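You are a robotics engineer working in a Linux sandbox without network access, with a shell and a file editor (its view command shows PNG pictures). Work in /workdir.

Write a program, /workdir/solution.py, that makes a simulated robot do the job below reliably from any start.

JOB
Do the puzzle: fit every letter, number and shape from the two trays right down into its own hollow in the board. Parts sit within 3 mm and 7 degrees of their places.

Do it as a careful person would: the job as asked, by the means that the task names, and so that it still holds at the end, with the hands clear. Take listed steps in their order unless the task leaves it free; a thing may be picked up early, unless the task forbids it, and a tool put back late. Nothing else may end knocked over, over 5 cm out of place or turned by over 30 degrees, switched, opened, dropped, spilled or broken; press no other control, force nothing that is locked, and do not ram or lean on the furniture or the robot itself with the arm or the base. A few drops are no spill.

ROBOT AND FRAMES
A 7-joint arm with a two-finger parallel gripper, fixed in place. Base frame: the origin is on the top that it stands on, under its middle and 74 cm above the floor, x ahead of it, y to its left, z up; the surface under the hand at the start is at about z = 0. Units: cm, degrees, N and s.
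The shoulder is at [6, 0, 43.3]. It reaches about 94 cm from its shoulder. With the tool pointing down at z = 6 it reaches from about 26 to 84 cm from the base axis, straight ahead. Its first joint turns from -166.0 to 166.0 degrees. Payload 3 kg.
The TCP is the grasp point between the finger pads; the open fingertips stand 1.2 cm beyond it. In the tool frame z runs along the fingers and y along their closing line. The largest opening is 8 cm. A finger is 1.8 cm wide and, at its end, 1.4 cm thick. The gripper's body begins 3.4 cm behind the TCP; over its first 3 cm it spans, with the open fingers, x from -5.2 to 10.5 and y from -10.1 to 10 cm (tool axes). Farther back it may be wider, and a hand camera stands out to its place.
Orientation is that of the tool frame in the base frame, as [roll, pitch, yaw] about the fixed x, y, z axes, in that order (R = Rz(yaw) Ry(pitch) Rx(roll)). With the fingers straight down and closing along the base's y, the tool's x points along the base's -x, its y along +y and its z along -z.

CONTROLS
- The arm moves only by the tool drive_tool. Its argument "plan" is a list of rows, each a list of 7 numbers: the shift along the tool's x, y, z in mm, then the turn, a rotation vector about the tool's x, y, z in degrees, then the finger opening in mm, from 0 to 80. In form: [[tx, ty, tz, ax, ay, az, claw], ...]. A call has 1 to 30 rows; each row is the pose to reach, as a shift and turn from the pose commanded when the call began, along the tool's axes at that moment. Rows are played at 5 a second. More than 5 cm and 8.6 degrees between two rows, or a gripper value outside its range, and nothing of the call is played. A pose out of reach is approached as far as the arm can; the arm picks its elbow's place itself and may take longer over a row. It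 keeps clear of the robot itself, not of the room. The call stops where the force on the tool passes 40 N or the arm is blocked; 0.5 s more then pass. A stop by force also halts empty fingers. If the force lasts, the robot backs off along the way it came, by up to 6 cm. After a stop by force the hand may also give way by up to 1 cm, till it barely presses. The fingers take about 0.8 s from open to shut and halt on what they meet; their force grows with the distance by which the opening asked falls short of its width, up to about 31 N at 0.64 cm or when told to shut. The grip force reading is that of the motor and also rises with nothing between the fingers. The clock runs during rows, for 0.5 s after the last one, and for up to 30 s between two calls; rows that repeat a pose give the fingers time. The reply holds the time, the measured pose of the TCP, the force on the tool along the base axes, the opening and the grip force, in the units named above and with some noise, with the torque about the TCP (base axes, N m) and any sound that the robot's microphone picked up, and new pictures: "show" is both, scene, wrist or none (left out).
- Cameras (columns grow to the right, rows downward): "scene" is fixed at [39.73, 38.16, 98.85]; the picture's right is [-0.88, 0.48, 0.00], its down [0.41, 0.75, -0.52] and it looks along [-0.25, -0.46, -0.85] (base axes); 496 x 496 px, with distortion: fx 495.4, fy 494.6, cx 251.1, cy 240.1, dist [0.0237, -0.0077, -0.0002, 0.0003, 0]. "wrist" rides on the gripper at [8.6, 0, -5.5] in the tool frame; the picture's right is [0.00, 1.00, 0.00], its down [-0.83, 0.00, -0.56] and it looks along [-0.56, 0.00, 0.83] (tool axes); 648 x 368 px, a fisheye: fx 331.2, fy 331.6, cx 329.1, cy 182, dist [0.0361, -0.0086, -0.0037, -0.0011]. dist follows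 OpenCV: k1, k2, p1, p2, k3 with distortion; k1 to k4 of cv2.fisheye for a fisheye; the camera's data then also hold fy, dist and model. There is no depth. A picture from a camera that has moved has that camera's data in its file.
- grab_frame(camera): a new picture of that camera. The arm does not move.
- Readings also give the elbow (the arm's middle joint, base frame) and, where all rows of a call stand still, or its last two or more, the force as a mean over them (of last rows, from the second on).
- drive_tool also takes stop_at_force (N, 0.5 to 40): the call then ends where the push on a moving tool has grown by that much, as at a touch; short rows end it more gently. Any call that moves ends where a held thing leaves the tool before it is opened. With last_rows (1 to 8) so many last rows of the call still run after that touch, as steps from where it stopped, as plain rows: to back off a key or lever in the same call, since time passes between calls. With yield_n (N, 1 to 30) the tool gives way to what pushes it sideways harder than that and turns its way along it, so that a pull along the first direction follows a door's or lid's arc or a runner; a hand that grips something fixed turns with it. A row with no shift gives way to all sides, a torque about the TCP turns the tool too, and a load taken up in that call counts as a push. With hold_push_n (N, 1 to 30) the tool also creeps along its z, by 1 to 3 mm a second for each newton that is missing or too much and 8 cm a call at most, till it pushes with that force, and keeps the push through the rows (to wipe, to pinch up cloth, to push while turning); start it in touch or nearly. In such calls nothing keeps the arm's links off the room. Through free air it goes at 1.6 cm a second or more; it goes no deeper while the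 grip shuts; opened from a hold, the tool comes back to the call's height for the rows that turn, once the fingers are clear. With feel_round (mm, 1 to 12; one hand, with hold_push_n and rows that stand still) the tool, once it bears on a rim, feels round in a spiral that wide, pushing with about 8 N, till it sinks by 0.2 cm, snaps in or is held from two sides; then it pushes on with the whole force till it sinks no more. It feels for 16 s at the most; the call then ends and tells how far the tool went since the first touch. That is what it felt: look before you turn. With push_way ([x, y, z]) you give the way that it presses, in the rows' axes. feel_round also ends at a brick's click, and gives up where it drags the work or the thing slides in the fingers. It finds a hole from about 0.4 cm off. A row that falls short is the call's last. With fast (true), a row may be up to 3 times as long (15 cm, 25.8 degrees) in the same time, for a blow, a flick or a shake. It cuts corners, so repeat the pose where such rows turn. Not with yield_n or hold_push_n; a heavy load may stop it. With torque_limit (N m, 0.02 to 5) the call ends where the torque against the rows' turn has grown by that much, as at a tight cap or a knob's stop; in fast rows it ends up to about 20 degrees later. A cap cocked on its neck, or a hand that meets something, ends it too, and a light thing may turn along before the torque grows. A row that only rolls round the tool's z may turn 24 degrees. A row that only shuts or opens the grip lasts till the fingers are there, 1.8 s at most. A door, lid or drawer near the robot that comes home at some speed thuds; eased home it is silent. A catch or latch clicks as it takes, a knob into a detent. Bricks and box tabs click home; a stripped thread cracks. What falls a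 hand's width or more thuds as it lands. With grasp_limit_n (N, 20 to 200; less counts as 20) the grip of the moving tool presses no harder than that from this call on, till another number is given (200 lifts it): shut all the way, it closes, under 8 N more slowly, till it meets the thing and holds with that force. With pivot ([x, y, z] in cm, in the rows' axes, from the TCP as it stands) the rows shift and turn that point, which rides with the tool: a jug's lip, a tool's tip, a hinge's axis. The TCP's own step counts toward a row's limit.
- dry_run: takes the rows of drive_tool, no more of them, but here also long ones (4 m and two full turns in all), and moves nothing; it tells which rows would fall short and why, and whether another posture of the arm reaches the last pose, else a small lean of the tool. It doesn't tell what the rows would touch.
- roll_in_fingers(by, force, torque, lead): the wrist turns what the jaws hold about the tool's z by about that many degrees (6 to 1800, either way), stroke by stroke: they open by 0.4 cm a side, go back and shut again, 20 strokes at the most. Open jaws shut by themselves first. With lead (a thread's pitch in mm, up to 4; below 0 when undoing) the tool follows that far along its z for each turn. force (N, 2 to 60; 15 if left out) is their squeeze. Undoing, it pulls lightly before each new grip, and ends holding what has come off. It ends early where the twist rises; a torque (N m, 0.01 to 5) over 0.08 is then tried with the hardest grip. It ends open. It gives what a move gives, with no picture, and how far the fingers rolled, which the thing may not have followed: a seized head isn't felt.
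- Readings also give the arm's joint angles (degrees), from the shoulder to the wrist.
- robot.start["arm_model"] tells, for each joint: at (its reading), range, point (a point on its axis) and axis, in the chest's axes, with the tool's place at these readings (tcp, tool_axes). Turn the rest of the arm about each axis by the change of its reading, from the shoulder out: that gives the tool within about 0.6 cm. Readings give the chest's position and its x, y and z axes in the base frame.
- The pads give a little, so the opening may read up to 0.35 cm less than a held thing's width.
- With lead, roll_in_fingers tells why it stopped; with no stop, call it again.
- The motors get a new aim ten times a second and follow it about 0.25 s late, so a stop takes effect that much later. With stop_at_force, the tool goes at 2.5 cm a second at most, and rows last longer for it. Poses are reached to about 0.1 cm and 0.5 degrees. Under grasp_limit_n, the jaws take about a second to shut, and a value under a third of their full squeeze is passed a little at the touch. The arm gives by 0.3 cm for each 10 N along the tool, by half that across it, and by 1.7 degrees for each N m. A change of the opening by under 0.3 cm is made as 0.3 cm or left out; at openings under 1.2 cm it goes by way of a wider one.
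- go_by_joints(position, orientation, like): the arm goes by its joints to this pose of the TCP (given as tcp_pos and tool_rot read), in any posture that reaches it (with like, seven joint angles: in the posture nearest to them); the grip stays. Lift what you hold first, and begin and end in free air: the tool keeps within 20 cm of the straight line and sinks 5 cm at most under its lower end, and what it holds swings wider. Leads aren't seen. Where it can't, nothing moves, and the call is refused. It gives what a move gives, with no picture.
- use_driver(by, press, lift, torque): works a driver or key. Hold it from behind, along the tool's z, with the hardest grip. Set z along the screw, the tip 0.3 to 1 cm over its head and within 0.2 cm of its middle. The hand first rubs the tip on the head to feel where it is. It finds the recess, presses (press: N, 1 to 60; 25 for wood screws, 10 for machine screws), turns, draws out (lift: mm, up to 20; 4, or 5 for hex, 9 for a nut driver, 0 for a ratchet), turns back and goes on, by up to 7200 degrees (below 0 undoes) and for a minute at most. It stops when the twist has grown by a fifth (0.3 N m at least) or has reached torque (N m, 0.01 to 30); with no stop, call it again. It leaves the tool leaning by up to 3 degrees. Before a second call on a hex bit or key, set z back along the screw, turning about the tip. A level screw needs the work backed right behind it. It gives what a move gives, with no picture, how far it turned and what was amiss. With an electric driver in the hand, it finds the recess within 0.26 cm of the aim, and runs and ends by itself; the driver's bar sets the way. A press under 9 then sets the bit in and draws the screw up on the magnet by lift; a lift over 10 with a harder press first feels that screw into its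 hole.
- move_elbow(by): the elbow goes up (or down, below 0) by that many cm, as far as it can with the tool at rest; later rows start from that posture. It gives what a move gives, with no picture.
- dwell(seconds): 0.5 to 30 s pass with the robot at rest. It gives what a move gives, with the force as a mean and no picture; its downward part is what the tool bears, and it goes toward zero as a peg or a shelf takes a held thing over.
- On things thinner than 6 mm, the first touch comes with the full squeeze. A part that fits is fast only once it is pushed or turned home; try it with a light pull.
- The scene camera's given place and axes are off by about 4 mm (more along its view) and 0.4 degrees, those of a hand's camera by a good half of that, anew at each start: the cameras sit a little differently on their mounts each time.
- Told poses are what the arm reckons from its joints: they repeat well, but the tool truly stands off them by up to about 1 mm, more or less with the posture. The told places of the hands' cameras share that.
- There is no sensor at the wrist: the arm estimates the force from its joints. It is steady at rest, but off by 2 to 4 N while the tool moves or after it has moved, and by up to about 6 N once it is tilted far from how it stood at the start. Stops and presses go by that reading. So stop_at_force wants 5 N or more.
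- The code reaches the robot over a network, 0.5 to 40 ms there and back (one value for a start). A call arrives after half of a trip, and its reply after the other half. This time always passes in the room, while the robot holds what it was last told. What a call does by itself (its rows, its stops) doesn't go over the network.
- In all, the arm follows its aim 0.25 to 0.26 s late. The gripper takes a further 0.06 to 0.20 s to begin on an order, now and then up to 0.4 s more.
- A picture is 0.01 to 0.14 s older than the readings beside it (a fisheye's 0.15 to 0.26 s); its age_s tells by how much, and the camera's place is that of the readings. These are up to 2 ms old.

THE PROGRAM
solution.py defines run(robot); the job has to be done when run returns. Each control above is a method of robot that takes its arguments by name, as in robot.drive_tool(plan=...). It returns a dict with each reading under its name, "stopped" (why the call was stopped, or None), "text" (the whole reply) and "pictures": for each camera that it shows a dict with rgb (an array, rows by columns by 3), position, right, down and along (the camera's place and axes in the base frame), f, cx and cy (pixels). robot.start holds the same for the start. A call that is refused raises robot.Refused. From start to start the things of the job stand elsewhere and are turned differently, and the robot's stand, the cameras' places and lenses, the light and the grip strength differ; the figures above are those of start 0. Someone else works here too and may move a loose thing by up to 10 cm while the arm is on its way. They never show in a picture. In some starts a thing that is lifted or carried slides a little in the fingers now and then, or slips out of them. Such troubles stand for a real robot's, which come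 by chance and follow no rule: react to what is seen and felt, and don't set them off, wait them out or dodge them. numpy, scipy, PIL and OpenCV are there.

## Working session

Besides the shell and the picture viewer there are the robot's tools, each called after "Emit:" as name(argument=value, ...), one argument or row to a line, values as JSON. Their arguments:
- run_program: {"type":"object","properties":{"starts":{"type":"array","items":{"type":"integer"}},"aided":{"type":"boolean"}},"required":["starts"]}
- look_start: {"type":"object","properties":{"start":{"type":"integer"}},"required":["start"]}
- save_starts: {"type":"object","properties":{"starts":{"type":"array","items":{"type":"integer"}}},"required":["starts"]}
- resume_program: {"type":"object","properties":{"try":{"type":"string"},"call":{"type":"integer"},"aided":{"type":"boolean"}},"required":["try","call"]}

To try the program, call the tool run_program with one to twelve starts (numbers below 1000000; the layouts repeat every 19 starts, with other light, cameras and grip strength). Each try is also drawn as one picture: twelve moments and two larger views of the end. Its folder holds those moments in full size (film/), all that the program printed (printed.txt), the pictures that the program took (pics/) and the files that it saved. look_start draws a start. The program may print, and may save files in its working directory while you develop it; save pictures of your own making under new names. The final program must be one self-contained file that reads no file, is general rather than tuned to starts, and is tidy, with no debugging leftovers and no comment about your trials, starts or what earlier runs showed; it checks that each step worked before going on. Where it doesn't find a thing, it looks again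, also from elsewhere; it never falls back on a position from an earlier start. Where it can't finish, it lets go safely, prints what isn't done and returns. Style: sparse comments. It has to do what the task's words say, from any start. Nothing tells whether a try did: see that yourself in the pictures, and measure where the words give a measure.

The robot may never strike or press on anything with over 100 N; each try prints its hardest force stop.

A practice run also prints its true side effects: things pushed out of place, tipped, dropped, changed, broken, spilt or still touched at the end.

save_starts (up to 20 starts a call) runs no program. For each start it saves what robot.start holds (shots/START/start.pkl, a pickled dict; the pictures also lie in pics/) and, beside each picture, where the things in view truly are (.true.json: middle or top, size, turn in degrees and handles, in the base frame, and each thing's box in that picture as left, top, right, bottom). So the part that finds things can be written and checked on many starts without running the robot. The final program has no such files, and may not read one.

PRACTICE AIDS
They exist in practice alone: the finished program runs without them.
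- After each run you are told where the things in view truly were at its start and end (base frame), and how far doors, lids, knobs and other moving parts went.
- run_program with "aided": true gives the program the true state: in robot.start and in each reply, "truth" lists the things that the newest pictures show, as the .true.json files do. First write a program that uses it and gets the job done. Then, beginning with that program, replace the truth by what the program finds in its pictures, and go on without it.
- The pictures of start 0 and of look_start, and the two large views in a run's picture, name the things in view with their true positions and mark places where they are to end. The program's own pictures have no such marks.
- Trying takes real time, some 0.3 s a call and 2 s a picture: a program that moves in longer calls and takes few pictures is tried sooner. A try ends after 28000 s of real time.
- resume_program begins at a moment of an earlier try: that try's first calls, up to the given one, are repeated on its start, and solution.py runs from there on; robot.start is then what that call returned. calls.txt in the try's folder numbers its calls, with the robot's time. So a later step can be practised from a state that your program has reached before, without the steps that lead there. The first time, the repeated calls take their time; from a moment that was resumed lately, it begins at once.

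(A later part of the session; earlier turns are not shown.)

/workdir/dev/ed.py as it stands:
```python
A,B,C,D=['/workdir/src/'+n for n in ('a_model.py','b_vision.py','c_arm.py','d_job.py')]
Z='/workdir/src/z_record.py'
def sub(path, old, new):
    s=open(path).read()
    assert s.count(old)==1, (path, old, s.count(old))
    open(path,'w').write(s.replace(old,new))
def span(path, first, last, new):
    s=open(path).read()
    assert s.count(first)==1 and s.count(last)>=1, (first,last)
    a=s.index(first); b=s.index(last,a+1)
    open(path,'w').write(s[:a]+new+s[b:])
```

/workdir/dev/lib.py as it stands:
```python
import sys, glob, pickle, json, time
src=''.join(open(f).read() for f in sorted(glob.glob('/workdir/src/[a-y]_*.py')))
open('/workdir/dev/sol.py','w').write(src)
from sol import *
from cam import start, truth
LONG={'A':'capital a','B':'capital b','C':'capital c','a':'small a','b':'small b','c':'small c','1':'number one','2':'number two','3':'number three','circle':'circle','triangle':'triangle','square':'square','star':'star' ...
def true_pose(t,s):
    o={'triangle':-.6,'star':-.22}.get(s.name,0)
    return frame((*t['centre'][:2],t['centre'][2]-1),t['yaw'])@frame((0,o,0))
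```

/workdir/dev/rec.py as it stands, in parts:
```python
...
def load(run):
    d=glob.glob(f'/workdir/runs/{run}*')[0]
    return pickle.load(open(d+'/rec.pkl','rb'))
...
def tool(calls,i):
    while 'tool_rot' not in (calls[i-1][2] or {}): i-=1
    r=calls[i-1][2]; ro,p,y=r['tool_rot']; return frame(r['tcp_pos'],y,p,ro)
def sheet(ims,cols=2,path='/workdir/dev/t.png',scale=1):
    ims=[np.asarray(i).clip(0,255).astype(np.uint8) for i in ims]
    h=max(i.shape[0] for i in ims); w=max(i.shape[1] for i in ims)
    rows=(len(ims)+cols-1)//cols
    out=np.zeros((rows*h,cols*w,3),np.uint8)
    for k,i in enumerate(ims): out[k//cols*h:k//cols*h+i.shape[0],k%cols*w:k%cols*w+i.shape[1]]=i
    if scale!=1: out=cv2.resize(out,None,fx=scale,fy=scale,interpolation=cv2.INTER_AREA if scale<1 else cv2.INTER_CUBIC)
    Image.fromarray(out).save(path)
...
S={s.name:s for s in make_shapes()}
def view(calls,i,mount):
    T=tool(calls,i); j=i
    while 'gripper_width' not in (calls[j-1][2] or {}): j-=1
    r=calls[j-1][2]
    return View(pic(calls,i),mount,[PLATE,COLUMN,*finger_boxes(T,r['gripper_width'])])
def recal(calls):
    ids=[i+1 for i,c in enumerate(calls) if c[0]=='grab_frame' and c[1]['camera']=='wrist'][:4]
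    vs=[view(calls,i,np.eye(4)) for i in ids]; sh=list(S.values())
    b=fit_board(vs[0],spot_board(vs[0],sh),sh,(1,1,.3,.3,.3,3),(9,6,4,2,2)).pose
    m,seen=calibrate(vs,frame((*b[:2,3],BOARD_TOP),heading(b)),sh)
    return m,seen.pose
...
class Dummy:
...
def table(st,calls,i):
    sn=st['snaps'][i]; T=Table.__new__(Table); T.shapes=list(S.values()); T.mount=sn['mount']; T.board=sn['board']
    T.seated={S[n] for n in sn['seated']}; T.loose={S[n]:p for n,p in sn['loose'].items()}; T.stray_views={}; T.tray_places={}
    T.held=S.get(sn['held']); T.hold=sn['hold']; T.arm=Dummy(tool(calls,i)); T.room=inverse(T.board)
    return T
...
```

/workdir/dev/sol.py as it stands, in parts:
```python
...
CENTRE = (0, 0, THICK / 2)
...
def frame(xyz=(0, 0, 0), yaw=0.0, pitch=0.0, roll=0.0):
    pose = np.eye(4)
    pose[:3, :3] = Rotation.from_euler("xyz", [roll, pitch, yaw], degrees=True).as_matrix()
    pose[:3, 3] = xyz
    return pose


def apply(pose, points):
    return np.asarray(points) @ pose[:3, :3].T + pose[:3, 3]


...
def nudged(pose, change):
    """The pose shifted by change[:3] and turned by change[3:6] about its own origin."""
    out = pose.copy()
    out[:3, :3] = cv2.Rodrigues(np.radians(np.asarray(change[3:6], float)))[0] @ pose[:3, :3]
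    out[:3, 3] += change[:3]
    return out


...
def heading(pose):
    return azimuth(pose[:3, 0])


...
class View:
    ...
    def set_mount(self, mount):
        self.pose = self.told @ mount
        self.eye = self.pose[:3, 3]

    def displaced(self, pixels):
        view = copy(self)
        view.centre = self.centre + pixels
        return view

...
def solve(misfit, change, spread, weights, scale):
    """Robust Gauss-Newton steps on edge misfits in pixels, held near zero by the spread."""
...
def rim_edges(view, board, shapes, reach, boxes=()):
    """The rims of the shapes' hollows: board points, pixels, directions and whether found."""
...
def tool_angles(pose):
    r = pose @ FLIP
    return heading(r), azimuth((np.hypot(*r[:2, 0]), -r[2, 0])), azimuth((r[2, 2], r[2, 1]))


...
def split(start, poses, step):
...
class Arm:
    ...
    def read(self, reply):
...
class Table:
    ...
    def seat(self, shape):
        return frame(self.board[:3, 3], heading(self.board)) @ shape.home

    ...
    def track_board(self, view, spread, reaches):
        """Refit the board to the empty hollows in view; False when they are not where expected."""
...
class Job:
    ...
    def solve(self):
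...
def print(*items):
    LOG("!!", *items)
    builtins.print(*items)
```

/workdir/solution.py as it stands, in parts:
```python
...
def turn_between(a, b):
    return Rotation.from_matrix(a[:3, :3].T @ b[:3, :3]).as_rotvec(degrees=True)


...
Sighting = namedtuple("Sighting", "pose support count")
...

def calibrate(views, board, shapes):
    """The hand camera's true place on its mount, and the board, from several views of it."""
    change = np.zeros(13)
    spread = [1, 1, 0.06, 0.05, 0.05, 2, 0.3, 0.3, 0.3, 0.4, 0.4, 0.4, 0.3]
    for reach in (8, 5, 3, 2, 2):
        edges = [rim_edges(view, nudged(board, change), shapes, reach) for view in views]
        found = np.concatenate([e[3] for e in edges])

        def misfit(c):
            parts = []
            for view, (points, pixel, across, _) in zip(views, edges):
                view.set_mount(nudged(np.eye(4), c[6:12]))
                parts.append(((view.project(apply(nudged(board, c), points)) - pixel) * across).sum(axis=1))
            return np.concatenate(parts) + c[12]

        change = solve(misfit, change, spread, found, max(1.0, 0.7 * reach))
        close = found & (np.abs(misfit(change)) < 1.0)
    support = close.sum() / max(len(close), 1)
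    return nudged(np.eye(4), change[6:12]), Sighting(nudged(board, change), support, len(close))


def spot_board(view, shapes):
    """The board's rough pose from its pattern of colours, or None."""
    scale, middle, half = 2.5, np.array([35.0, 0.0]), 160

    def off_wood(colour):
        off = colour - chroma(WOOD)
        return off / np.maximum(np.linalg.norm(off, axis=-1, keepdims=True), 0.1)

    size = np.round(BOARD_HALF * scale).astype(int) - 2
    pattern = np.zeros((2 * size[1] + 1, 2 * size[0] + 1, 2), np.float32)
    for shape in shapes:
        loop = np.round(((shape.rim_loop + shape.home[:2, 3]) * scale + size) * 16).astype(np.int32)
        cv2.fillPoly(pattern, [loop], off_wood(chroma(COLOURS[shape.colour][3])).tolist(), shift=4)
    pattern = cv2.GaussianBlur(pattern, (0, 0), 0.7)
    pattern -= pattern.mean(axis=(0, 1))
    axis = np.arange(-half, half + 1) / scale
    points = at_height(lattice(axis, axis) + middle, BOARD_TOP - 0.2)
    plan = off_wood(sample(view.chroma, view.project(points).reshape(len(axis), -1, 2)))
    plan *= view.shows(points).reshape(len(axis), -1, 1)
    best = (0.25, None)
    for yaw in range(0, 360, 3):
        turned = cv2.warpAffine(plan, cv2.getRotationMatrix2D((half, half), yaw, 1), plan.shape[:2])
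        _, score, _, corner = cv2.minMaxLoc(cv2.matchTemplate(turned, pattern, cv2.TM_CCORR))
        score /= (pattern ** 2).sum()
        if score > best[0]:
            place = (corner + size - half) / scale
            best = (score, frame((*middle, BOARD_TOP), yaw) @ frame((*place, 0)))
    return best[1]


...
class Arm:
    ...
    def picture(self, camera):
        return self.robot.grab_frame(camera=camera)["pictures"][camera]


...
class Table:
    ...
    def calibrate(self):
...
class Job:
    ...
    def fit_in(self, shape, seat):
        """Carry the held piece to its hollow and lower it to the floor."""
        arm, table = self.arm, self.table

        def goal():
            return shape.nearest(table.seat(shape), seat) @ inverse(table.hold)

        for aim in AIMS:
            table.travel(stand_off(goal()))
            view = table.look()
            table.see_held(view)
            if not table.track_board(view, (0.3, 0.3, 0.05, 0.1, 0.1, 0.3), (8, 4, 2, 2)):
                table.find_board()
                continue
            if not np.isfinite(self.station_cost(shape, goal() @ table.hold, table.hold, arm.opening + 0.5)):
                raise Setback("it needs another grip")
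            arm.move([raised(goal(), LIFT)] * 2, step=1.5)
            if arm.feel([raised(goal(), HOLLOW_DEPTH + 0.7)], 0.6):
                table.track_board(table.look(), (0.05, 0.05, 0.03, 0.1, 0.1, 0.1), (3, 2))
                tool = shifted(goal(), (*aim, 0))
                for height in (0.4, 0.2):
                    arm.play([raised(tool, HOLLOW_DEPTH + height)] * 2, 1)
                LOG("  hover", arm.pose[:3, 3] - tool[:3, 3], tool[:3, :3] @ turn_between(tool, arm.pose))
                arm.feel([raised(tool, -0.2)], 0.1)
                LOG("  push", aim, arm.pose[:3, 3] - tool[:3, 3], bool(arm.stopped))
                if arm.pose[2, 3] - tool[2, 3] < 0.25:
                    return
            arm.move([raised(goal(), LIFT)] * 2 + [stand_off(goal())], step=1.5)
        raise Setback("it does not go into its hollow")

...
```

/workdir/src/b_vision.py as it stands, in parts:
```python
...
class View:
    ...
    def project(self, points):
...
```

View /workdir/runs/013_start192/film.png

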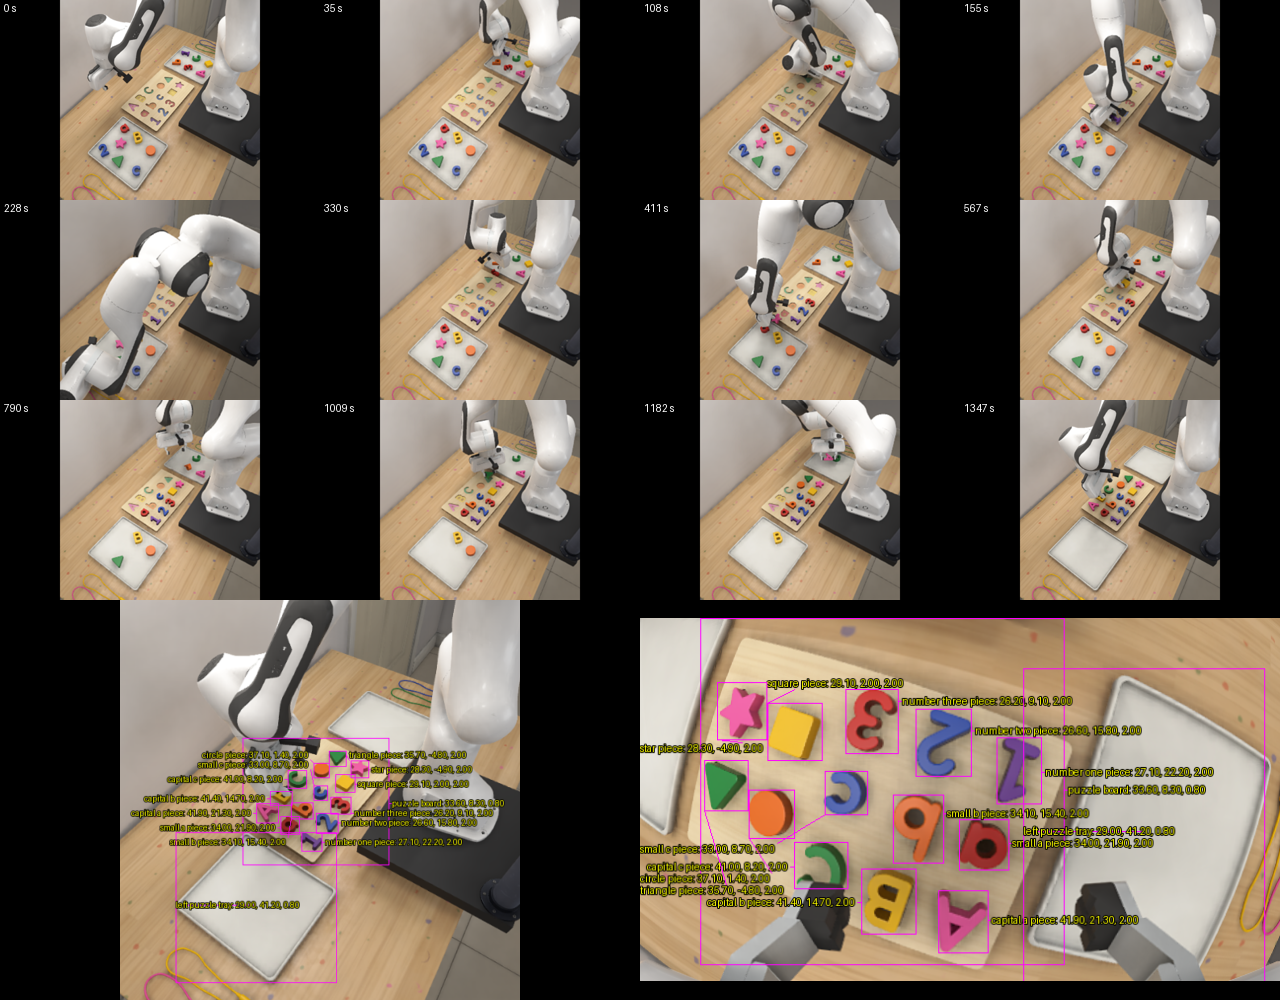

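```bash
cd /workdir/dev; cat > t.py <<'E'
from rec import *
st,calls=load('013_start192'); ims=[]
G=[i for i in range(1,len(calls)+1) if calls[i-1][0]=='grab_frame']
for name,after in (('square',290),('square',345),('A',717),('A',785)):
    i=min(g for g in G if g>after); T=table(st,calls,i); v=view(calls,i,T.mount); c=v.project(apply(T.loose[S[name]],CENTRE)); x,y=np.round(c-95).astype(int)
    ims.append(cv2.warpAffine(v.rgb.astype(np.uint8),np.array([[2,0,-x*2],[0,2,-y*2]],float),(380,380),flags=cv2.INTER_CUBIC))
sheet(ims,cols=4)
E
python3 t.py; grep -E "found|^ *[0-9]+ plan|!!" ../runs/013_start192/log.txt | cut -c1-110 | sed -n '1,28p;45,75p'
```

```text
 22 plan 1 0.75 2.08 [12.01 20.00 0.00] [-3.31 20.00] dry runs 2
 29 !! 1: it slipped out of the fingers
 43   found 1 [38.29 -12.41 1.70] 69.78 97.52 [0.81 3]
 44 plan 1 9.85 5.43 [82.62 45.00 -0.00] False dry runs 1
 48 plan 1 9.78 5.42 [82.70 45.00 0.00] False dry runs 1
 72   found 1 [39.02 -31.48 1.53] -152.52 1.83 [0.99 2]
 74 plan 1 0.63 2.08 [-62.49 18.67 0.07] [-3.31 20.00] dry runs 2
 98 plan 2 0.53 5.40 [61.25 19.99 0.00] [86.73 20.00] dry runs 2
105 !! 2: it slipped out of the fingers
119   found 2 [31.15 27.26 2.77] -31.63 88.12 [0.92 3]
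120 plan 2 10.09 5.58 [61.20 -12.00 0.00] False dry runs 1
139   found 2 [37.44 48.56 1.58] -22.99 0.64 [0.98 2]
141 plan 2 1.15 5.40 [157.01 19.57 0.03] [86.73 20.00] dry runs 2
164 plan 3 1.53 3.31 [27.04 20.04 0.00] [-17.29 20.00] dry runs 2
171 !! 3: it slipped out of the fingers
185   found 3 [35.11 -11.56 1.72] -168.91 87.92 [0.74 3]
186 plan 3 11.03 5.40 [70.12 -12.79 -0.14] False dry runs 1
190 plan 3 11.21 5.40 [70.32 -0.00 -0.00] False dry runs 1
193 plan 3 11.26 5.40 [70.69 0.00 0.00] False dry runs 1
212   found 3 [32.61 -21.01 1.44] 152.10 0.62 [0.94 2]
214 plan 3 1.75 2.86 [-91.89 20.22 0.04] [22.71 20.00] dry runs 2
237 plan star 0.80 3.27 [44.42 20.00 0.00] [-41.24 20.00] dry runs 2
244 !! star: it slipped out of the fingers
255   found star [35.22 26.86 2.38] 36.41 31.72 [0.99 2]
257 plan star 2.39 3.27 [91.64 36.45 -0.89] [-41.24 5.00] dry runs 2
290 plan square 0.12 3.99 [-34.12 20.00 0.00] [-3.13 20.00] dry runs 2
297 !! square: it slipped out of the fingers
308   found square [31.24 -11.77 1.88] 86.81 26.85 [0.98 2]
503 !! b: it slipped out of the fingers
517   found b [45.39 -12.33 1.21] -176.09 89.67 [0.96 3]
518 plan b 18.19 2.00 [3.62 12.00 0.01] False dry runs 1
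540   found b [31.01 -20.25 1.69] 151.26 89.39 [0.96 3]
541 plan b 10.41 5.40 [-119.27 45.00 -0.00] False dry runs 1
560   found b [31.35 -20.46 1.40] -79.48 1.26 [0.85 2]
562 plan b 0.52 3.73 [10.54 19.91 0.08] [-3.24 20.00] dry runs 2
585 plan triangle 0.09 4.36 [49.41 20.00 0.00] [26.64 20.00] dry runs 2
592 !! triangle: it slipped out of the fingers
606   found triangle [35.60 32.34 2.04] -3.41 90.00 [1.00 3]
607 plan triangle 18.26 2.00 [-3.41 25.00 -0.00] False dry runs 1
629   found triangle [33.74 41.09 2.06] 60.81 90.06 [0.99 3]
630 plan triangle 11.22 4.91 [-29.29 0.00 -0.00] False dry runs 1
649   found triangle [33.74 41.30 1.46] 91.27 2.26 [0.97 2]
651 plan triangle 0.11 4.36 [31.21 21.78 -0.11] [-33.36 20.00] dry runs 2
674 plan circle 0.64 4.38 [70.03 20.01 0.00] [-3.28 20.00] dry runs 2
681 !! circle: it slipped out of the fingers
692   found circle [27.12 29.55 2.39] 1.74 4.25 [0.98 2]
694 plan circle 0.73 4.38 [46.82 15.75 -0.00] [-3.28 20.00] dry runs 2
717 plan A 0.81 4.32 [-0.99 19.99 -0.00] [-25.24 20.00] dry runs 2
724 !! A: it slipped out of the fingers
738   found A [30.19 -11.09 1.33] 178.49 90.10 [0.90 3]
739 plan A 18.14 2.00 [-1.25 25.00 -0.01] False dry runs 1
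761   found A [31.45 -20.45 1.82] 151.32 89.67 [0.97 3]
762 plan A 10.97 5.75 [60.52 -12.00 -0.00] False dry runs 1
783   found A [30.97 -20.97 1.50] 97.81 0.58 [0.99 2]
785 plan A 1.23 4.32 [-150.20 19.47 -0.02] [18.76 20.00] dry runs 2
809 plan B 0.97 3.71 [-39.46 19.96 -0.00] [-3.33 20.00] dry runs 2
816 !! B: it slipped out of the fingers
827   found B [35.31 28.26 2.43] -129.90 1.90 [0.96 2]
829 plan B 0.86 3.71 [-39.86 19.12 0.10] [-3.33 20.00] dry runs 2
```

View /workdir/dev/t.png

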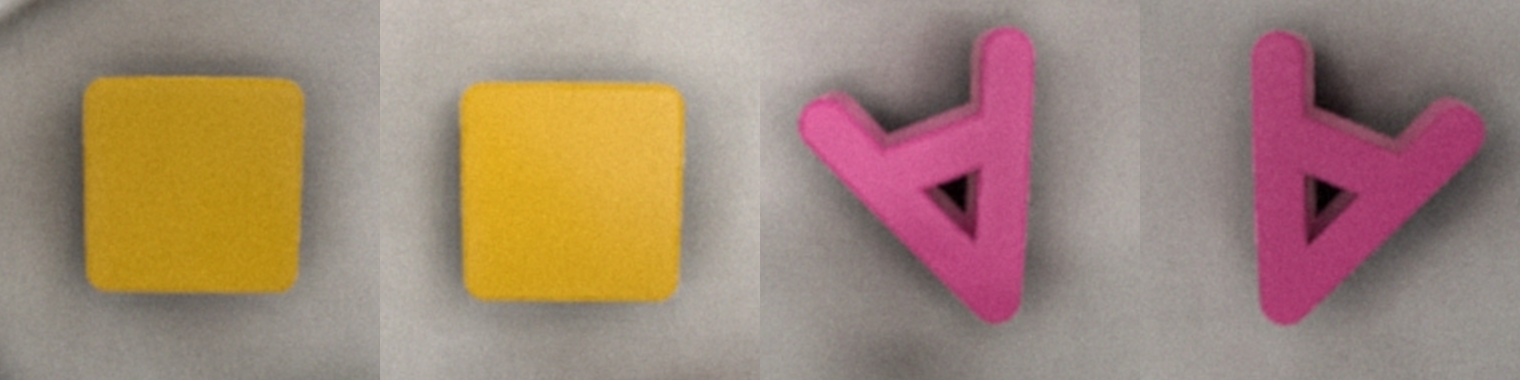

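```bash
cd /workdir; python3 - <<'E'
import glob,re
for f in sorted(glob.glob('runs/0*/log.txt')):
    L=open(f).read().split('\n')
    for k,l in enumerate(L):
        w=l.split()
        if len(w)>2 and w[1]=='seen' and 'moved' in l:
            v=[float(x) for x in re.findall(r'-?\d+\.?\d*',l.split('moved')[1])]
            if max(map(abs,v))>1.0: print(f.split('/')[1],l.strip())
        if len(w)>2 and w[1]=='gone' and float(w[3][1:])<0.45: print(f.split('/')[1],l.strip())
        if len(w)>2 and w[1]=='board' and l[4:6]=='  ':
            v=[float(x) for x in re.findall(r'-?\d+\.?\d*',l)]
            if max(abs(v[1]),abs(v[2]))>0.6 or v[5]<0.65: print(f.split('/')[1],l.strip())
E
```

```text
007_start4 227   board [0.00 0.00 0.00] 0.00 [0.00 11]
007_start4 307   board [0.00 0.00 0.00] 0.00 [0.00 13]
007_start5 299   board [0.05 -0.00 0.01] -0.03 [0.15 138]
007_start5 304   board [0.03 0.00 0.00] -0.01 [0.12 143]
007_start5 309   board [0.02 0.00 0.00] -0.00 [0.14 144]
007_start5 314   board [0.03 -0.01 0.01] -0.01 [0.22 143]
007_start5 364   board [0.10 -0.19 -0.00] -0.11 [0.16 168]
007_start5 380   board [0.07 -0.17 -0.00] -0.26 [0.15 134]
007_start5 614   board [0.00 0.00 0.00] 0.00 [0.00 74]
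007_start5 630   board [0.04 -0.02 -0.00] 0.05 [0.15 117]
007_start5 646   board [-0.07 -0.18 -0.00] -0.06 [0.10 125]
007_start5 666   board [0.06 -0.22 -0.01] -0.08 [0.10 125]
007_start5 859   seen [30.33 19.83 2.92] -61.79 24.81 moved [0.38 -0.41 1.13]
007_start5 881   board [0.05 -0.25 0.00] -0.11 [0.11 125]
007_start5 901   board [-0.07 -0.15 -0.01] -0.06 [0.08 125]
007_start8 284   board [0.00 0.00 0.00] 0.00 [0.00 9]
007_start8 344   board [0.00 0.00 0.00] 0.00 [0.00 11]
008_start3 411   board [0.00 0.00 0.00] 0.00 [0.00 14]
008_start6 82     gone 3 [0.00 1]
008_start6 404   board [0.00 0.00 0.00] 0.00 [0.00 13]
008_start6 676   board [0.00 0.00 0.00] 0.00 [0.00 13]
009_start21 384     gone B [0.14 1]
009_start21 1206   board [0.00 0.00 0.00] 0.00 [0.00 11]
009_start21 1595   board [0.00 0.00 0.00] 0.00 [0.00 12]
010_start24 1011   board [0.00 0.00 0.00] 0.00 [0.00 13]
011_start39 68   board [0.00 0.00 0.00] 0.00 [0.00 0]
011_start39 326   board [0.00 0.00 0.00] 0.00 [0.00 13]
011_start43 423   board [0.00 0.00 0.00] 0.00 [0.00 13]
011_start46 252   board [0.00 0.00 0.00] 0.00 [0.00 11]
011_start46 321   board [0.00 0.00 0.00] -0.00 [0.00 13]
011_start49 353   board [0.00 0.00 0.00] 0.00 [0.00 10]
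011_start50 275   board [-0.05 -0.05 0.02] 0.02 [0.41 44]
011_start50 408   board [0.00 0.00 0.00] 0.00 [0.00 12]
011_start54 346   board [0.00 0.00 0.00] 0.00 [0.00 9]
012_start192 323   board [0.00 0.00 0.00] 0.00 [0.00 13]
012_start193 244   board [0.00 0.00 0.00] 0.00 [0.00 14]
012_start193 336   board [0.00 0.00 0.00] 0.00 [0.00 10]
012_start194 243   board [0.00 0.00 0.00] 0.00 [0.00 13]
012_start194 312   board [0.00 0.00 0.00] 0.00 [0.00 12]
012_start196 443   board [0.00 0.00 0.00] 0.00 [0.00 13]
012_start197 248   board [0.00 0.00 0.00] 0.00 [0.00 10]
012_start197 340   board [0.00 0.00 0.00] 0.00 [0.00 11]
012_start200 150   board [-0.09 0.01 -0.01] -0.02 [0.64 47]
012_start200 357   board [0.00 0.00 0.00] 0.00 [0.00 13]
012_start200 366   board [0.00 0.00 0.00] 0.00 [0.00 14]
012_start203 67     gone 2 [0.38 1]
012_start203 262   board [0.03 0.16 -0.02] -0.11 [0.20 277]
012_start203 302   board [0.02 -0.01 0.00] -0.02 [0.40 50]
012_start203 380   board [0.00 0.00 0.00] 0.00 [0.00 15]
012_start203 389   board [0.00 0.00 0.00] 0.00 [0.00 14]
012_start203 398   board [0.00 0.00 0.00] 0.00 [0.00 13]
012_start204 226   board [0.00 0.00 0.00] 0.00 [0.00 10]
012_start204 327   board [0.00 0.00 0.00] 0.00 [0.00 12]
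012_start205 263   board [0.00 0.00 0.00] 0.00 [0.00 11]
012_start205 357   board [0.00 0.00 0.00] 0.00 [0.00 12]
012_start207 324   board [0.00 0.00 0.00] 0.00 [0.00 12]
013_start193 141     gone B [0.02 1]
```

```bash
cd /workdir; awk '$1>=254 && $1<=310' runs/012_start203/log.txt | cut -c1-120; echo ...; awk '$1>=366' runs/012_start203/log.txt | cut -c1-120 | head -30; echo; awk '$1>=345' runs/012_start200/log.txt | cut -c1-120 | head -16; awk '$1>=55 && $1<=70' runs/012_start203/log.txt | cut -c1-120
```

```text
254 plan triangle 0.10 4.36 [10.01 19.99 0.09] [-69.65 20.00] dry runs 2
256   confirm [0.06 -0.04 -0.09] 0.82 [0.45 3]
256   seen [40.84 -12.59 1.55] 70.26 0.95 moved [0.06 -0.04 -0.09]
259   grip -0.04 off [0.00 0.00 0.01]
262   held [-0.02 0.04 0.09] [-0.18 -0.57 0.25] [0.80 1]
262   board [0.03 0.16 -0.02] -0.11 [0.20 277]
265 board [33.63 -8.93 1.60] -129.73 [-0.24 0.08 -0.04]
267   held [0.00 0.00 0.02] [-0.11 -0.08 -0.09] [0.84 1]
267   board [-0.36 0.22 0.06] 0.04 [1.00 288]
270   board [0.07 0.12 0.02] 0.01 [1.00 149]
272   hover [0.00 0.06 0.75] [-0.08 0.07 -0.02]
273   push [0 0] [0.05 -0.02 -0.06] True
280   check triangle [-0.10 -0.08 0.02] [1.53 -0.80 0.20] [1.00 2]
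282 plan circle 0.65 4.38 [29.56 20.00 0.00] [-24.69 20.00] dry runs 2
284   seen [47.85 18.04 0.50] 15.06 0.00 moved [-0.01 0.22 0.01]
287   grip -0.09 off [0.01 -0.00 -0.02]
290   held [-0.01 0.07 0.00] [0.08 -0.89 0.36] [0.98 1]
290   board [0.11 -0.30 -0.00] 0.05 [1.00 311]
293   board [-0.02 0.05 0.00] -0.01 [1.00 51]
295   hover [-0.01 -0.03 0.84] [-0.03 -0.30 0.16]
296   push [0 0] [0.02 0.04 0.40] True
299   held [0.04 -0.00 -0.01] [0.07 -0.33 -0.14] [0.99 1]
299   board [0.01 -0.08 -0.01] -0.06 [1.00 334]
302   board [0.02 -0.01 0.00] -0.02 [0.40 50]
304   hover [-0.00 -0.00 0.81] [0.14 -0.09 -0.03]
305   push [0 0] [-0.01 0.05 0.49] True
308   held [-0.05 0.01 0.02] [-0.01 0.03 -0.34] [0.99 1]
308   board [-0.03 0.02 -0.01] 0.01 [1.00 335]
...
367   check B [-0.06 -0.10 -0.02] [-0.24 -0.24 0.45] [0.99 2]
369 plan C 1.51 5.40 [-81.31 19.99 0.00] [-129.66 20.00] dry runs 2
371   seen [7.61 -36.15 0.52] -81.46 0.04 moved [-0.11 0.11 0.02]
374   grip -0.12 off [-0.07 -0.04 0.03]
377   held [0.00 0.01 0.09] [0.12 -1.17 -0.79] [0.99 1]
377   board [-0.25 0.15 0.02] -0.03 [1.00 125]
380   board [0.00 0.00 0.00] 0.00 [0.00 15]
382   hover [0.02 -0.01 0.81] [-0.33 -0.10 -0.05]
383   push [0 0] [0.01 -0.01 0.61] True
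386   held [-0.02 0.00 -0.02] [0.02 -0.28 0.15] [0.97 1]
386   board [-0.01 -0.00 0.01] -0.01 [1.00 125]
389   board [0.00 0.00 0.00] 0.00 [0.00 14]
391   hover [0.01 -0.10 0.81] [0.10 -0.23 0.18]
392   push [0 0] [0.05 -0.05 0.54] True
395   held [0.00 0.00 -0.02] [0.13 -0.34 0.00] [0.98 1]
395   board [0.02 0.01 -0.00] -0.03 [1.00 125]
398   board [0.00 0.00 0.00] 0.00 [0.00 13]
400   hover [0.02 0.01 0.83] [0.37 -0.00 0.30]
401   push [0.08 0] [0.06 -0.05 0.04] True
408   check C [-0.06 0.05 -0.03] [0.70 -0.61 -0.12] [0.98 2]
411 board [33.60 -8.88 1.60] -129.87 [0.08 0.07 -0.06]
414   check A [0.05 -0.05 -0.01] [-1.40 -1.36 -0.19] [1.00 2]
414   check B [0.11 -0.03 -0.06] [-0.99 -0.08 0.64] [1.00 2]
414   check C [0.04 0.03 -0.08] [-2.88 -0.18 -1.67] [0.98 2]
414   check a [0.05 -0.04 0.06] [-1.64 -0.56 0.22] [1.00 2]
414   check b [0.07 -0.04 0.01] [-1.44 -1.58 1.11] [1.00 2]
414   check c [0.11 -0.03 0.05] [-0.26 1.63 0.39] [0.92 2]
414   check 1 [-0.01 0.01 0.03] [-2.31 -1.92 0.83] [0.98 2]
414   check 2 [0.02 -0.05 0.15] [-0.18 -0.84 0.95] [0.97 2]
414   check 3 [0.05 -0.02 0.03] [0.82 4.66 0.39] [0.97 2]

346 plan C 2.02 5.37 [-23.22 20.00 0.00] [-125.25 20.00] dry runs 2
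348   seen [6.63 -34.98 0.52] -35.03 0.02 moved [0.01 0.21 0.02]
351   grip -0.04 off [0.02 0.01 0.04]
354   held [-0.13 0.06 0.05] [-0.22 -0.72 0.70] [0.98 1]
354   board [0.17 -0.19 -0.02] -0.07 [0.99 125]
357   board [0.00 0.00 0.00] 0.00 [0.00 13]
359   hover [-0.04 0.01 0.82] [0.50 0.08 -0.04]
360   push [0 0] [-0.01 -0.01 0.49] True
363   held [0.07 -0.02 0.02] [-0.03 -0.63 -0.04] [0.99 1]
363   board [-0.06 0.01 -0.00] 0.01 [1.00 125]
366   board [0.00 0.00 0.00] 0.00 [0.00 14]
368   hover [-0.02 0.03 0.82] [0.14 0.15 -0.25]
369   push [0 0] [-0.02 -0.02 -0.01] True
376   check C [0.05 -0.04 -0.08] [1.04 -1.26 0.20] [0.98 2]
379 board [32.31 -7.97 1.60] -137.18 [-0.17 -0.06 -0.10]
382   check A [0.08 0.03 -0.04] [-0.28 -1.05 0.15] [1.00 2]
 55   hover [-0.02 -0.01 0.72] [-0.02 -0.21 0.03]
 56   push [0 0] [-0.03 0.01 0.07] True
 63   check 1 [0.10 -0.08 -0.05] [0.24 0.29 -0.15] [0.95 2]
 65 plan 2 0.54 5.40 [19.03 9.99 0.00] [50.29 10.00] dry runs 2
 67     gone 2 [0.38 1]
 67     blob c [68.51 13.99 1.50] 0.99 [0.41 1]
 67     blob 2 [68.51 13.99 1.50] 1.19 [0.98 1]
 67   seen [68.57 13.81 0.53] -161.46 0.03 moved [-0.03 -0.44 0.03]
 70   grip -0.10 off [0.05 0.01 -0.02]
```

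```bash
cd /workdir; for r in runs/012_start*; do echo -n "$r: "; grep -E "^ *[0-9]+ (board|calibrate)" $r/log.txt | sed -E 's/.*calibrate.*\] (-?[0-9.]+) \[[0-9. ]+\]$/cal \1/; s/.*board \[[^]]*\] (-?[0-9.]+).*/\1/' | tr '\n' ' '; echo -n " rim:"; grep push $r/log.txt | awk '{gsub(/[\[\]]/,""); if ($7>0.25) n++} END{print n+0, "/", NR}'; done; python3 - <<'E'
import glob,json
for n in (13,108):
    for f in glob.glob(f'/workdir/shots/{n}/pics/*scene.true.json'):
        print(n,[t for t in json.load(open(f))['things'] if t['name']=='puzzle board'])
E
awk '$1>=305 && $1<=330' runs/012_start203/log.txt | cut -c1-120; sed -n 1,3p runs/012_start203/log.txt
```

```text
runs/012_start192: -94.08 cal -93.59 -93.71 -93.63 -93.65  rim:1 / 13
runs/012_start193: -135.88 cal -136.23 -136.32  rim:3 / 16
runs/012_start194: -132.19 cal -132.16 -132.37  rim:0 / 13
runs/012_start196: -136.35 cal -135.53 -136.28  rim:4 / 17
runs/012_start197: -133.68 cal -133.54 -133.76  rim:1 / 14
runs/012_start200: -136.31 cal -137.18 -137.18  rim:1 / 14
runs/012_start203: -131.02 cal -129.79 -129.73 -129.87  rim:4 / 17
runs/012_start204: -91.04 cal -91.36 -91.31  rim:2 / 15
runs/012_start205: -134.77 cal -134.49 -134.42  rim:0 / 12
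runs/012_start207: -134.58 cal -134.95 -134.90  rim:0 / 13
runs/012_start208: -136.16 cal -136.19 -136.22  rim:1 / 14
13 [{'name': 'puzzle board', 'centre': [33.8, -8.9, 0.8], 'size': [36.0, 23.6, 1.6], 'yaw': -131.0, 'tilt': 0, 'foot_top_z': [0.0, 1.6], 'box': [148, 196, 276, 336]}]
108 [{'name': 'puzzle board', 'centre': [33.8, -8.9, 0.8], 'size': [36.0, 23.6, 1.6], 'yaw': -131.0, 'tilt': 0, 'foot_top_z': [0.0, 1.6], 'box': [261, 192, 389, 327]}]
305   push [0 0] [-0.01 0.05 0.49] True
308   held [-0.05 0.01 0.02] [-0.01 0.03 -0.34] [0.99 1]
308   board [-0.03 0.02 -0.01] 0.01 [1.00 335]
311   board [-0.01 0.08 0.02] 0.02 [0.83 46]
313   hover [-0.05 0.04 0.79] [-0.02 0.46 0.16]
314   push [0.08 0] [0.01 -0.01 -0.06] True
321   check circle [0.06 -0.14 -0.04] [4.89 1.93 -0.12] [0.72 2]
323 plan A 1.18 4.32 [-41.15 29.99 -0.00] [-61.67 30.00] dry runs 2
325   seen [8.93 -22.69 0.51] -109.40 0.03 moved [0.32 0.05 0.01]
328   grip -0.08 off [0.01 -0.07 -0.04]
  4 board [33.61 -8.95 2.03] -131.02 None
 13 calibrate [-0.21 -0.00 0.38] [-0.07 0.51 -1.17] [33.69 -8.89 1.65] -129.79 [1.00 4515]
 16     blob A [60.86 12.27 1.50] 0.80 [0.21 1]
```

```bash
cd /workdir/dev; cat > calbench.py <<'E'
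from rec import *
import sol
from multiprocessing import Pool
sol.LOG=lambda *a:None
sh=list(S.values())
def cal(views,board,sp_t,sp_r,sp_roll,px):
    n=len(views); spread=[1,1,0.06,0.05,0.05,2,sp_t,sp_t,sp_t,sp_r,sp_r,sp_roll,0.3]+[px]*(2*n); change=np.zeros(len(spread))
    def aligned(c):
        for v in views: v.set_mount(nudged(np.eye(4),c[6:12]))
        return [v.displaced(by) for v,by in zip(views,c[13:].reshape(-1,2))]
    for reach in (8,5,3,2,2):
        edges=[rim_edges(v,nudged(board,change),sh,reach) for v in aligned(change)]
        found=np.concatenate([e[3] for e in edges])
        def misfit(c):
            return np.concatenate([((v.project(apply(nudged(board,c),p))-pix)*ac).sum(1) for v,(p,pix,ac,_) in zip(aligned(c),edges)])+c[12]
        change=solve(misfit,change,spread,found,max(1.0,0.7*reach))
    return nudged(np.eye(4),change[6:12]),nudged(board,change),change
V={'now':(0.3,0.4,0.4,1e-3),'px1':(0.25,0.25,0.25,1.0),'px2':(0.25,0.25,0.25,2.0),'px1roll':(0.25,0.25,0.02,1.0),'roll':(0.3,0.4,0.01,1e-3)}
def one(d):
    run=d.split('/')[-1]; st,calls=load(run)
    ids=[i+1 for i,c in enumerate(calls) if c[0]=='grab_frame' and c[1]['camera']=='wrist'][:4]
    L=open(d+'/log.txt').read().split('\n')
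    tb=[int(l.split()[0]) for l in L if len(l.split())>2 and l.split()[1]=='board' and l[4:6]=='  ']
    pairs=[(a,b) for a,b in zip(tb,tb[1:]) if b-a==3][:16]
    views={i:view(calls,i,np.eye(4)) for p in pairs for i in p}
    b0=st['snaps'][ids[1]]['board']; out={}
    for name,args in V.items():
        m,b,c=cal([view(calls,i,np.eye(4)) for i in ids],b0,*args); diffs=[]; pos=[]
        for a,e in pairs:
            T=table(st,calls,a); T.board=b; va,ve=views[a],views[e]; va.set_mount(m); ve.set_mount(m); s=T.held
            if not T.track_board(va,(0.3,0.3,0.05,0.1,0.1,0.3),(8,4,2,2)): continue
            p1=T.seat(s)[:2,3]; T.arm=Dummy(tool(calls,e))
            if not T.track_board(ve,(0.15,0.15,0.03,0.1,0.1,0.1),(5,3,2)): continue
            R=frame(yaw=tool_angles(T.arm.pose)[0])[:2,:2]
            diffs.append((T.seat(s)[:2,3]-p1)@R); pos.append(p1-(b@s.home)[:2,3])
        out[name]=(heading(b),c[6:12],np.array(diffs),np.array(pos))
    return run,out
if __name__=='__main__':
    with Pool(2) as p: res=p.map(one,sorted(glob.glob('/workdir/runs/01[12]_*')))
    for run,o in res: print(run,' | '.join(f"{o[n][0]:.1f} {o[n][2].mean(0).round(2)}" for n in V))
    for n in V:
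        D=np.vstack([o[n][2] for _,o in res]); P=np.vstack([o[n][3] for _,o in res]); C=np.array([o[n][1] for _,o in res])
        print(n,len(D),'step rms',np.sqrt((D**2).mean(0)).round(3),'mean',D.mean(0).round(3),'abs rms',np.sqrt((P**2).mean()).round(3),'mount sd',C.std(0).round(2),'mean',C.mean(0).round(2))
E
time python3 calbench.py
```

```text
011_start38 -86.0 [ 0.01 -0.02] | -85.7 [0.01 0.01] | -85.6 [0.01 0.01] | -85.7 [0.01 0.01] | -85.7 [0.01 0.01]
011_start39 -89.1 [ 0.   -0.04] | -88.7 [ 0.01 -0.01] | -88.7 [ 0.01 -0.01] | -88.8 [ 0.01 -0.01] | -88.8 [ 0.   -0.01]
011_start43 -91.7 [0.01 0.03] | -92.2 [ 0.01 -0.01] | -92.2 [ 0.01 -0.  ] | -92.2 [ 0.01 -0.  ] | -92.2 [ 0.01 -0.  ]
011_start46 -89.8 [0.02 0.06] | -90.1 [0.02 0.03] | -90.1 [0.02 0.03] | -90.2 [0.02 0.03] | -90.2 [0.02 0.03]
011_start47 -93.6 [ 0.02 -0.03] | -93.3 [ 0.02 -0.  ] | -93.3 [ 0.02 -0.  ] | -93.2 [0.02 0.  ] | -93.2 [0.02 0.  ]
011_start49 -136.6 [0.02 0.03] | -136.7 [0.02 0.02] | -136.7 [0.02 0.02] | -136.7 [0.02 0.02] | -136.7 [0.02 0.02]
011_start50 -138.1 [-0.01 -0.04] | -137.8 [-0.   -0.01] | -137.7 [-0.   -0.01] | -137.9 [-0.   -0.02] | -137.9 [-0.01 -0.02]
011_start54 -132.9 [0.01 0.  ] | -133.4 [ 0.01 -0.03] | -133.4 [ 0.01 -0.03] | -133.4 [ 0.01 -0.03] | -133.4 [ 0.01 -0.04]
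012_start192 -93.6 [0.01 0.04] | -94.1 [ 0.01 -0.  ] | -94.1 [ 0.01 -0.  ] | -94.1 [ 0.01 -0.  ] | -94.1 [ 0. -0.]
012_start193 -136.2 [ 0.01 -0.02] | -136.0 [0.01 0.  ] | -135.9 [0.01 0.01] | -135.9 [0.01 0.01] | -136.0 [0.01 0.01]
012_start194 -132.2 [-0.    0.02] | -132.2 [-0.    0.02] | -132.2 [-0.    0.02] | -132.2 [-0.    0.02] | -132.2 [-0.    0.02]
012_start196 -135.5 [0.01 0.06] | -136.4 [ 0.01 -0.01] | -136.4 [ 0.01 -0.01] | -136.4 [ 0.01 -0.01] | -136.4 [ 0.02 -0.01]
012_start197 -133.5 [-0.03  0.  ] | -133.7 [-0.03 -0.01] | -133.6 [-0.02 -0.  ] | -133.7 [-0.03 -0.01] | -133.7 [-0.03 -0.01]
012_start200 -137.2 [-0.03 -0.03] | -136.4 [-0.02  0.02] | -136.4 [-0.02  0.02] | -136.3 [-0.02  0.03] | -136.4 [-0.03  0.03]
012_start203 -129.8 [-0.01  0.15] | -131.0 [-0.    0.05] | -131.0 [-0.    0.05] | -131.0 [-0.    0.06] | -130.9 [-0.    0.05]
012_start204 -91.4 [ 0.02 -0.04] | -91.0 [ 0.02 -0.01] | -91.0 [ 0.02 -0.  ] | -91.0 [ 0.02 -0.01] | -91.0 [ 0.02 -0.01]
012_start205 -134.5 [0.   0.04] | -134.7 [0.01 0.02] | -134.7 [0.01 0.02] | -134.8 [0.01 0.01] | -134.9 [0.   0.01]
012_start207 -134.9 [-0.01 -0.02] | -134.6 [-0.01  0.01] | -134.5 [-0.01  0.02] | -134.6 [-0.01  0.01] | -134.6 [-0.01  0.01]
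012_start208 -136.2 [0.01 0.04] | -136.2 [0.   0.04] | -136.2 [0.   0.05] | -136.2 [0.   0.04] | -136.2 [0.01 0.04]
now 233 step rms [0.041 0.062] mean [0.003 0.013] abs rms 0.11 mount sd [0.1  0.13 0.2  0.14 0.23 0.48] mean [-0.02 -0.02  0.01 -0.1   0.07 -0.08]
px1 235 step rms [0.04  0.045] mean [0.005 0.007] abs rms 0.074 mount sd [0.09 0.13 0.19 0.11 0.14 0.05] mean [-0.   -0.01  0.03 -0.06  0.06 -0.01]
px2 235 step rms [0.04  0.045] mean [0.006 0.008] abs rms 0.078 mount sd [0.09 0.13 0.19 0.1  0.12 0.05] mean [-0.   -0.01  0.03 -0.05  0.03 -0.02]
px1roll 235 step rms [0.04  0.045] mean [0.005 0.006] abs rms 0.074 mount sd [0.09 0.13 0.19 0.11 0.14 0.  ] mean [-0.   -0.01  0.03 -0.06  0.06 -0.  ]
roll 235 step rms [0.041 0.045] mean [0.004 0.006] abs rms 0.076 mount sd [0.1  0.13 0.2  0.14 0.21 0.  ] mean [-0.02 -0.02  0.01 -0.1   0.07 -0.  ]
real	0m58.086s
user	1m47.355s
sys	0m1.686s
```

```bash
cd /workdir/dev; cat > t.py <<'E'
from ed import *
span(B,"def calibrate(views, board, shapes):","def spot_board(",'''def calibrate(views, board, shapes):
    """The hand camera's true place on its mount, and the board, from several views of it."""
    def aligned(c):
        for view in views:
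            view.set_mount(nudged(np.eye(4), c[6:12]))
        return [view.displaced(by) for view, by in zip(views, c[13:].reshape(-1, 2))]

    # The board's pose, the mount, a bias of the edges and a shift of each picture.
    spread = [1, 1, 0.06, 0.05, 0.05, 2] + [0.25] * 6 + [0.3] + [1, 1] * len(views)
    change = np.zeros(len(spread))
    for reach in (8, 5, 3, 2, 2):
        edges = [rim_edges(view, nudged(board, change), shapes, reach) for view in aligned(change)]
        found = np.concatenate([e[3] for e in edges])

        def misfit(c):
            return np.concatenate([((view.project(apply(nudged(board, c), points)) - pixel) * across).sum(axis=1)
                                   for view, (points, pixel, across, _) in zip(aligned(c), edges)]) + c[12]

        change = solve(misfit, change, spread, found, max(1.0, 0.7 * reach))
        close = found & (np.abs(misfit(change)) < 1.0)
    support = close.sum() / max(len(close), 1)
    return nudged(np.eye(4), change[6:12]), Sighting(nudged(board, change), support, len(close))


''')
sub(D,"(0.05, 0.05, 0.03, 0.1, 0.1, 0.1), (3, 2))","(0.07, 0.07, 0.03, 0.1, 0.1, 0.1), (4, 2, 2))")
E
python3 t.py; python3 - <<'E'
from rec import *
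for run in ('012_start203','012_start196','011_start38'):
    st,calls=load(run); m,b=recal(calls); print(run,m[:3,3].round(2),turn_between(np.eye(4),m).round(2),b[:3,3].round(2),round(heading(b),2))
E
cd ..; python3 dev/final.py; grep -nE "LOG|open\(|pickle|truth|CHAOS|start[0-9]|trial" solution.py; grep -n "#" solution.py; sed -n '/^class Job/,$p' solution.py | sed -n 1,125p
```

```text
012_start203 [-0.04 -0.01  0.39] [-0.09  0.13  0.05] [33.71 -8.85  1.64] -131.04
012_start196 [-0.05 -0.07 -0.14] [-0.01  0.01 -0.02] [33.47 -6.95  1.61] -136.38
011_start38 [ 0.09  0.07 -0.16] [-0.17  0.11 -0.  ] [ 27.13 -21.91   1.63] -85.66
unused globally ['_', '__init__', 'run']
undefined []
1514 lines
25:# Range of hue, least saturation, and the paint on the floor of a hollow.
38:# ---------------------------------------------------------------- geometry
129:# ---------------------------------------------------------------- the puzzle
260:# ---------------------------------------------------------------- seeing
337:            # A sheen makes a piece lighter and paler.
429:    # The board's pose, the mount, a bias of the edges and a shift of each picture.
493:    # A wall seen at a grazing angle blends into its surroundings.
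522:        # Told camera places differ slightly from posture to posture.
629:# ---------------------------------------------------------------- the arm
795:# ---------------------------------------------------------------- what is where
1039:            # Some pieces look almost the same turned over.
1053:            # Which face is which shows only from the side.
1130:# ---------------------------------------------------------------- the job
1153:        # An overturned piece is easiest to stand up on a long edge.
1337:        # Just enough for the full squeeze, so that empty fingers cannot shut into a fallen piece.
class Job:
    def __init__(self, robot):
        self.arm = Arm(robot)
        self.table = Table(self.arm)
        self.misses = []
        self.ledges = []
        self.last_seen = {}

    def leeway(self, points, but):
        """The least distance of points from the other pieces."""
        return min([shape.clearance(apply(inverse(pose), points)).min() for shape, pose in self.table.pieces(but)
                    if np.linalg.norm(points - pose[:3, 3], axis=1).min() < 5] + [2.0])

    def station_cost(self, shape, pose, hold, opening):
        """The price of taking or leaving a piece at this pose with this hold."""
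        table, tool = self.table, pose @ inverse(hold)
        _, lean, roll = tool_angles(tool)
        if not -41 < lean < 47 or abs(roll) > 30:
            return np.inf
        cost = table.effort(tool)
        if np.isfinite(cost):
            cost = max(cost, table.effort(raised(tool, LIFT)), table.effort(stand_off(tool)))
        hand, fingers = apply(tool, HAND), apply(tool, finger_points(opening))
        too_low = hand[:, 2].min() < BOARD_TOP + 0.3 or min(fingers[:, 2] - table.floor(fingers)) < 0.05
        if too_low or not np.isfinite(cost):
            return np.inf
        leeway = self.leeway(np.vstack([fingers, hand]), shape)
        if leeway < 0.08:
            return np.inf
        blind = [hidden(apply(tool, [(0, 0, 1)]), apply(p, CAMERA), [PLATE])[0] for p in (stand_off(tool), tool)]
        missed = sum(distance(tool, other) < 1.5 and abs(tool[:3, 1] @ other[:3, 1]) > 0.95 for other in self.misses)
        missed += sum(np.hypot(x - tool[0, 3], y - tool[1, 3]) < 3 and fingers[:, 2].min() < z - 0.1
                      for x, y, z in self.ledges)
        return (cost + 3 * max(0, 0.6 - leeway) + 3 * blind[0] + 0.5 * blind[1] + 4 * missed
                + abs(lean - 20) / 50 + abs(roll) / 10)

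    def stations(self, shape, poses, hold, opening):
        options = [(self.station_cost(shape, pose, hold, opening), pose) for pose in poses]
        return sorted((option for option in options if np.isfinite(option[0])), key=lambda option: option[0])

    def reachable(self, tool):
        return self.arm.can_follow(self.table.route(stand_off(tool)) + [raised(tool, LIFT), tool])

    def plans(self, shape, pose):
        """Ways to take a piece from a pose, best first; those without a seat only serve to move it."""
        holds = [(hold, shape.alike(pose)) for hold in flat_holds(shape, pose)]
        if 30 < slant(pose) < 150:
            floor = self.table.floor(apply(pose, shape.body)).max()
            holds += [(hold, [pose]) for hold in level_holds(shape, pose, floor)]
        if on_edge(pose):
            holds += [(hold, [pose]) for hold in face_holds(shape, pose)]
        found = []
        for hold, likes in holds:
            likes = [like for like in likes if -15 < tool_angles(like @ inverse(hold[0]))[1] < 50]
            found += self.plans_with(shape, likes, *hold, slack=10)
            if likes and shape in self.table.stray_views:
                for makeshift in makeshift_holds(shape, *hold):
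                    found += self.plans_with(shape, likes, *makeshift, slack=3)
        return sorted(found, key=lambda plan: plan.cost)

    def plans_with(self, shape, poses, hold, width, price, slack):
        """The plans for one hold; the pads square up a piece that is rolled against them by the slack."""
        picks = []
        for pose in poses:
            yaw, _, roll = tool_angles(pose @ inverse(hold))
            picks.append(turned(pose, frame(yaw=yaw)[:3, 0] * -np.clip(roll, -slack, slack)))
        picks = self.stations(shape, picks, hold, width + 1.0)[:3]
        if not picks or not fits_hand(shape, hold, width):
            return []
        seats = self.stations(shape, shape.alike(self.table.seat(shape)), hold, width + 0.7)[:3]
        rest = least_slant(hold)
        detour = DETOUR + rest / 15 + 5 * (rest > 50) + 10 * (rest > 115)
        return [Plan(price + cost + more, pick, hold, width, seat)
                for (cost, pick), (more, seat) in product(picks, [*seats, (detour, None)])]

    def choose(self, shape):
        """The best plan whose two ends the arm can reach."""
        tried = {}

        def within_reach(tool):
            if tool.tobytes() not in tried and len(tried) < 60:
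                tried[tool.tobytes()] = self.reachable(tool)
            return tried.get(tool.tobytes(), False)

        for plan in self.plans(shape, self.table.loose[shape]):
            if all(within_reach(pose @ inverse(plan.hold)) for pose in (plan.seat, plan.pick) if pose is not None):
                return plan
        raise Setback("no grip reaches it")

    def approach(self, shape):
        """Stand off the piece with a plan that a fresh look confirms."""
        table = self.table
        for _ in range(3):
            before, plan = table.loose[shape], self.choose(shape)
            self.last_seen[shape] = before[:3, 3]
            self.arm.claw = OPEN
            table.travel(stand_off(plan.pick @ inverse(plan.hold)))
            if not table.confirm(table.look(), shape):
                break
            now = shape.nearest(table.loose[shape], before)
            pick = now @ inverse(before) @ plan.pick
            if (distance(now, before) < 1.0 and angle_between(now, before) < 10
                    and np.isfinite(self.station_cost(shape, pick, plan.hold, plan.width + 0.9))):
                return plan._replace(pick=pick)
        raise Setback("it does not lie where it was seen")

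    def take(self, shape, plan):
        arm, table, tool = self.arm, self.table, plan.pick @ inverse(plan.hold)
        arm.claw = plan.width + 1.0
        arm.move([drawn_back(tool, LIFT)])
        arm.feel([drawn_back(tool, 0.6), tool], 0.5)
        if distance(arm.pose, tool) > 0.45:
            self.misses.append(tool)
            self.ledges.append((*tool[:2, 3], apply(arm.pose, finger_points(arm.claw))[:, 2].min()))
            table.forget(shape)
            raise Setback("the fingers met something on the way down")
        hold = inverse(arm.pose) @ plan.pick
        hold[1, 3] = plan.hold[1, 3]
        table.forget(shape)
        # Just enough for the full squeeze, so that empty fingers cannot shut into a fallen piece.
        arm.set_claw(plan.width - 0.85)
        if not -0.45 < arm.opening - plan.width < 0.3:
            self.misses.append(tool)
            arm.set_claw(plan.width + 1.0)
            raise Setback("the grip missed")
```

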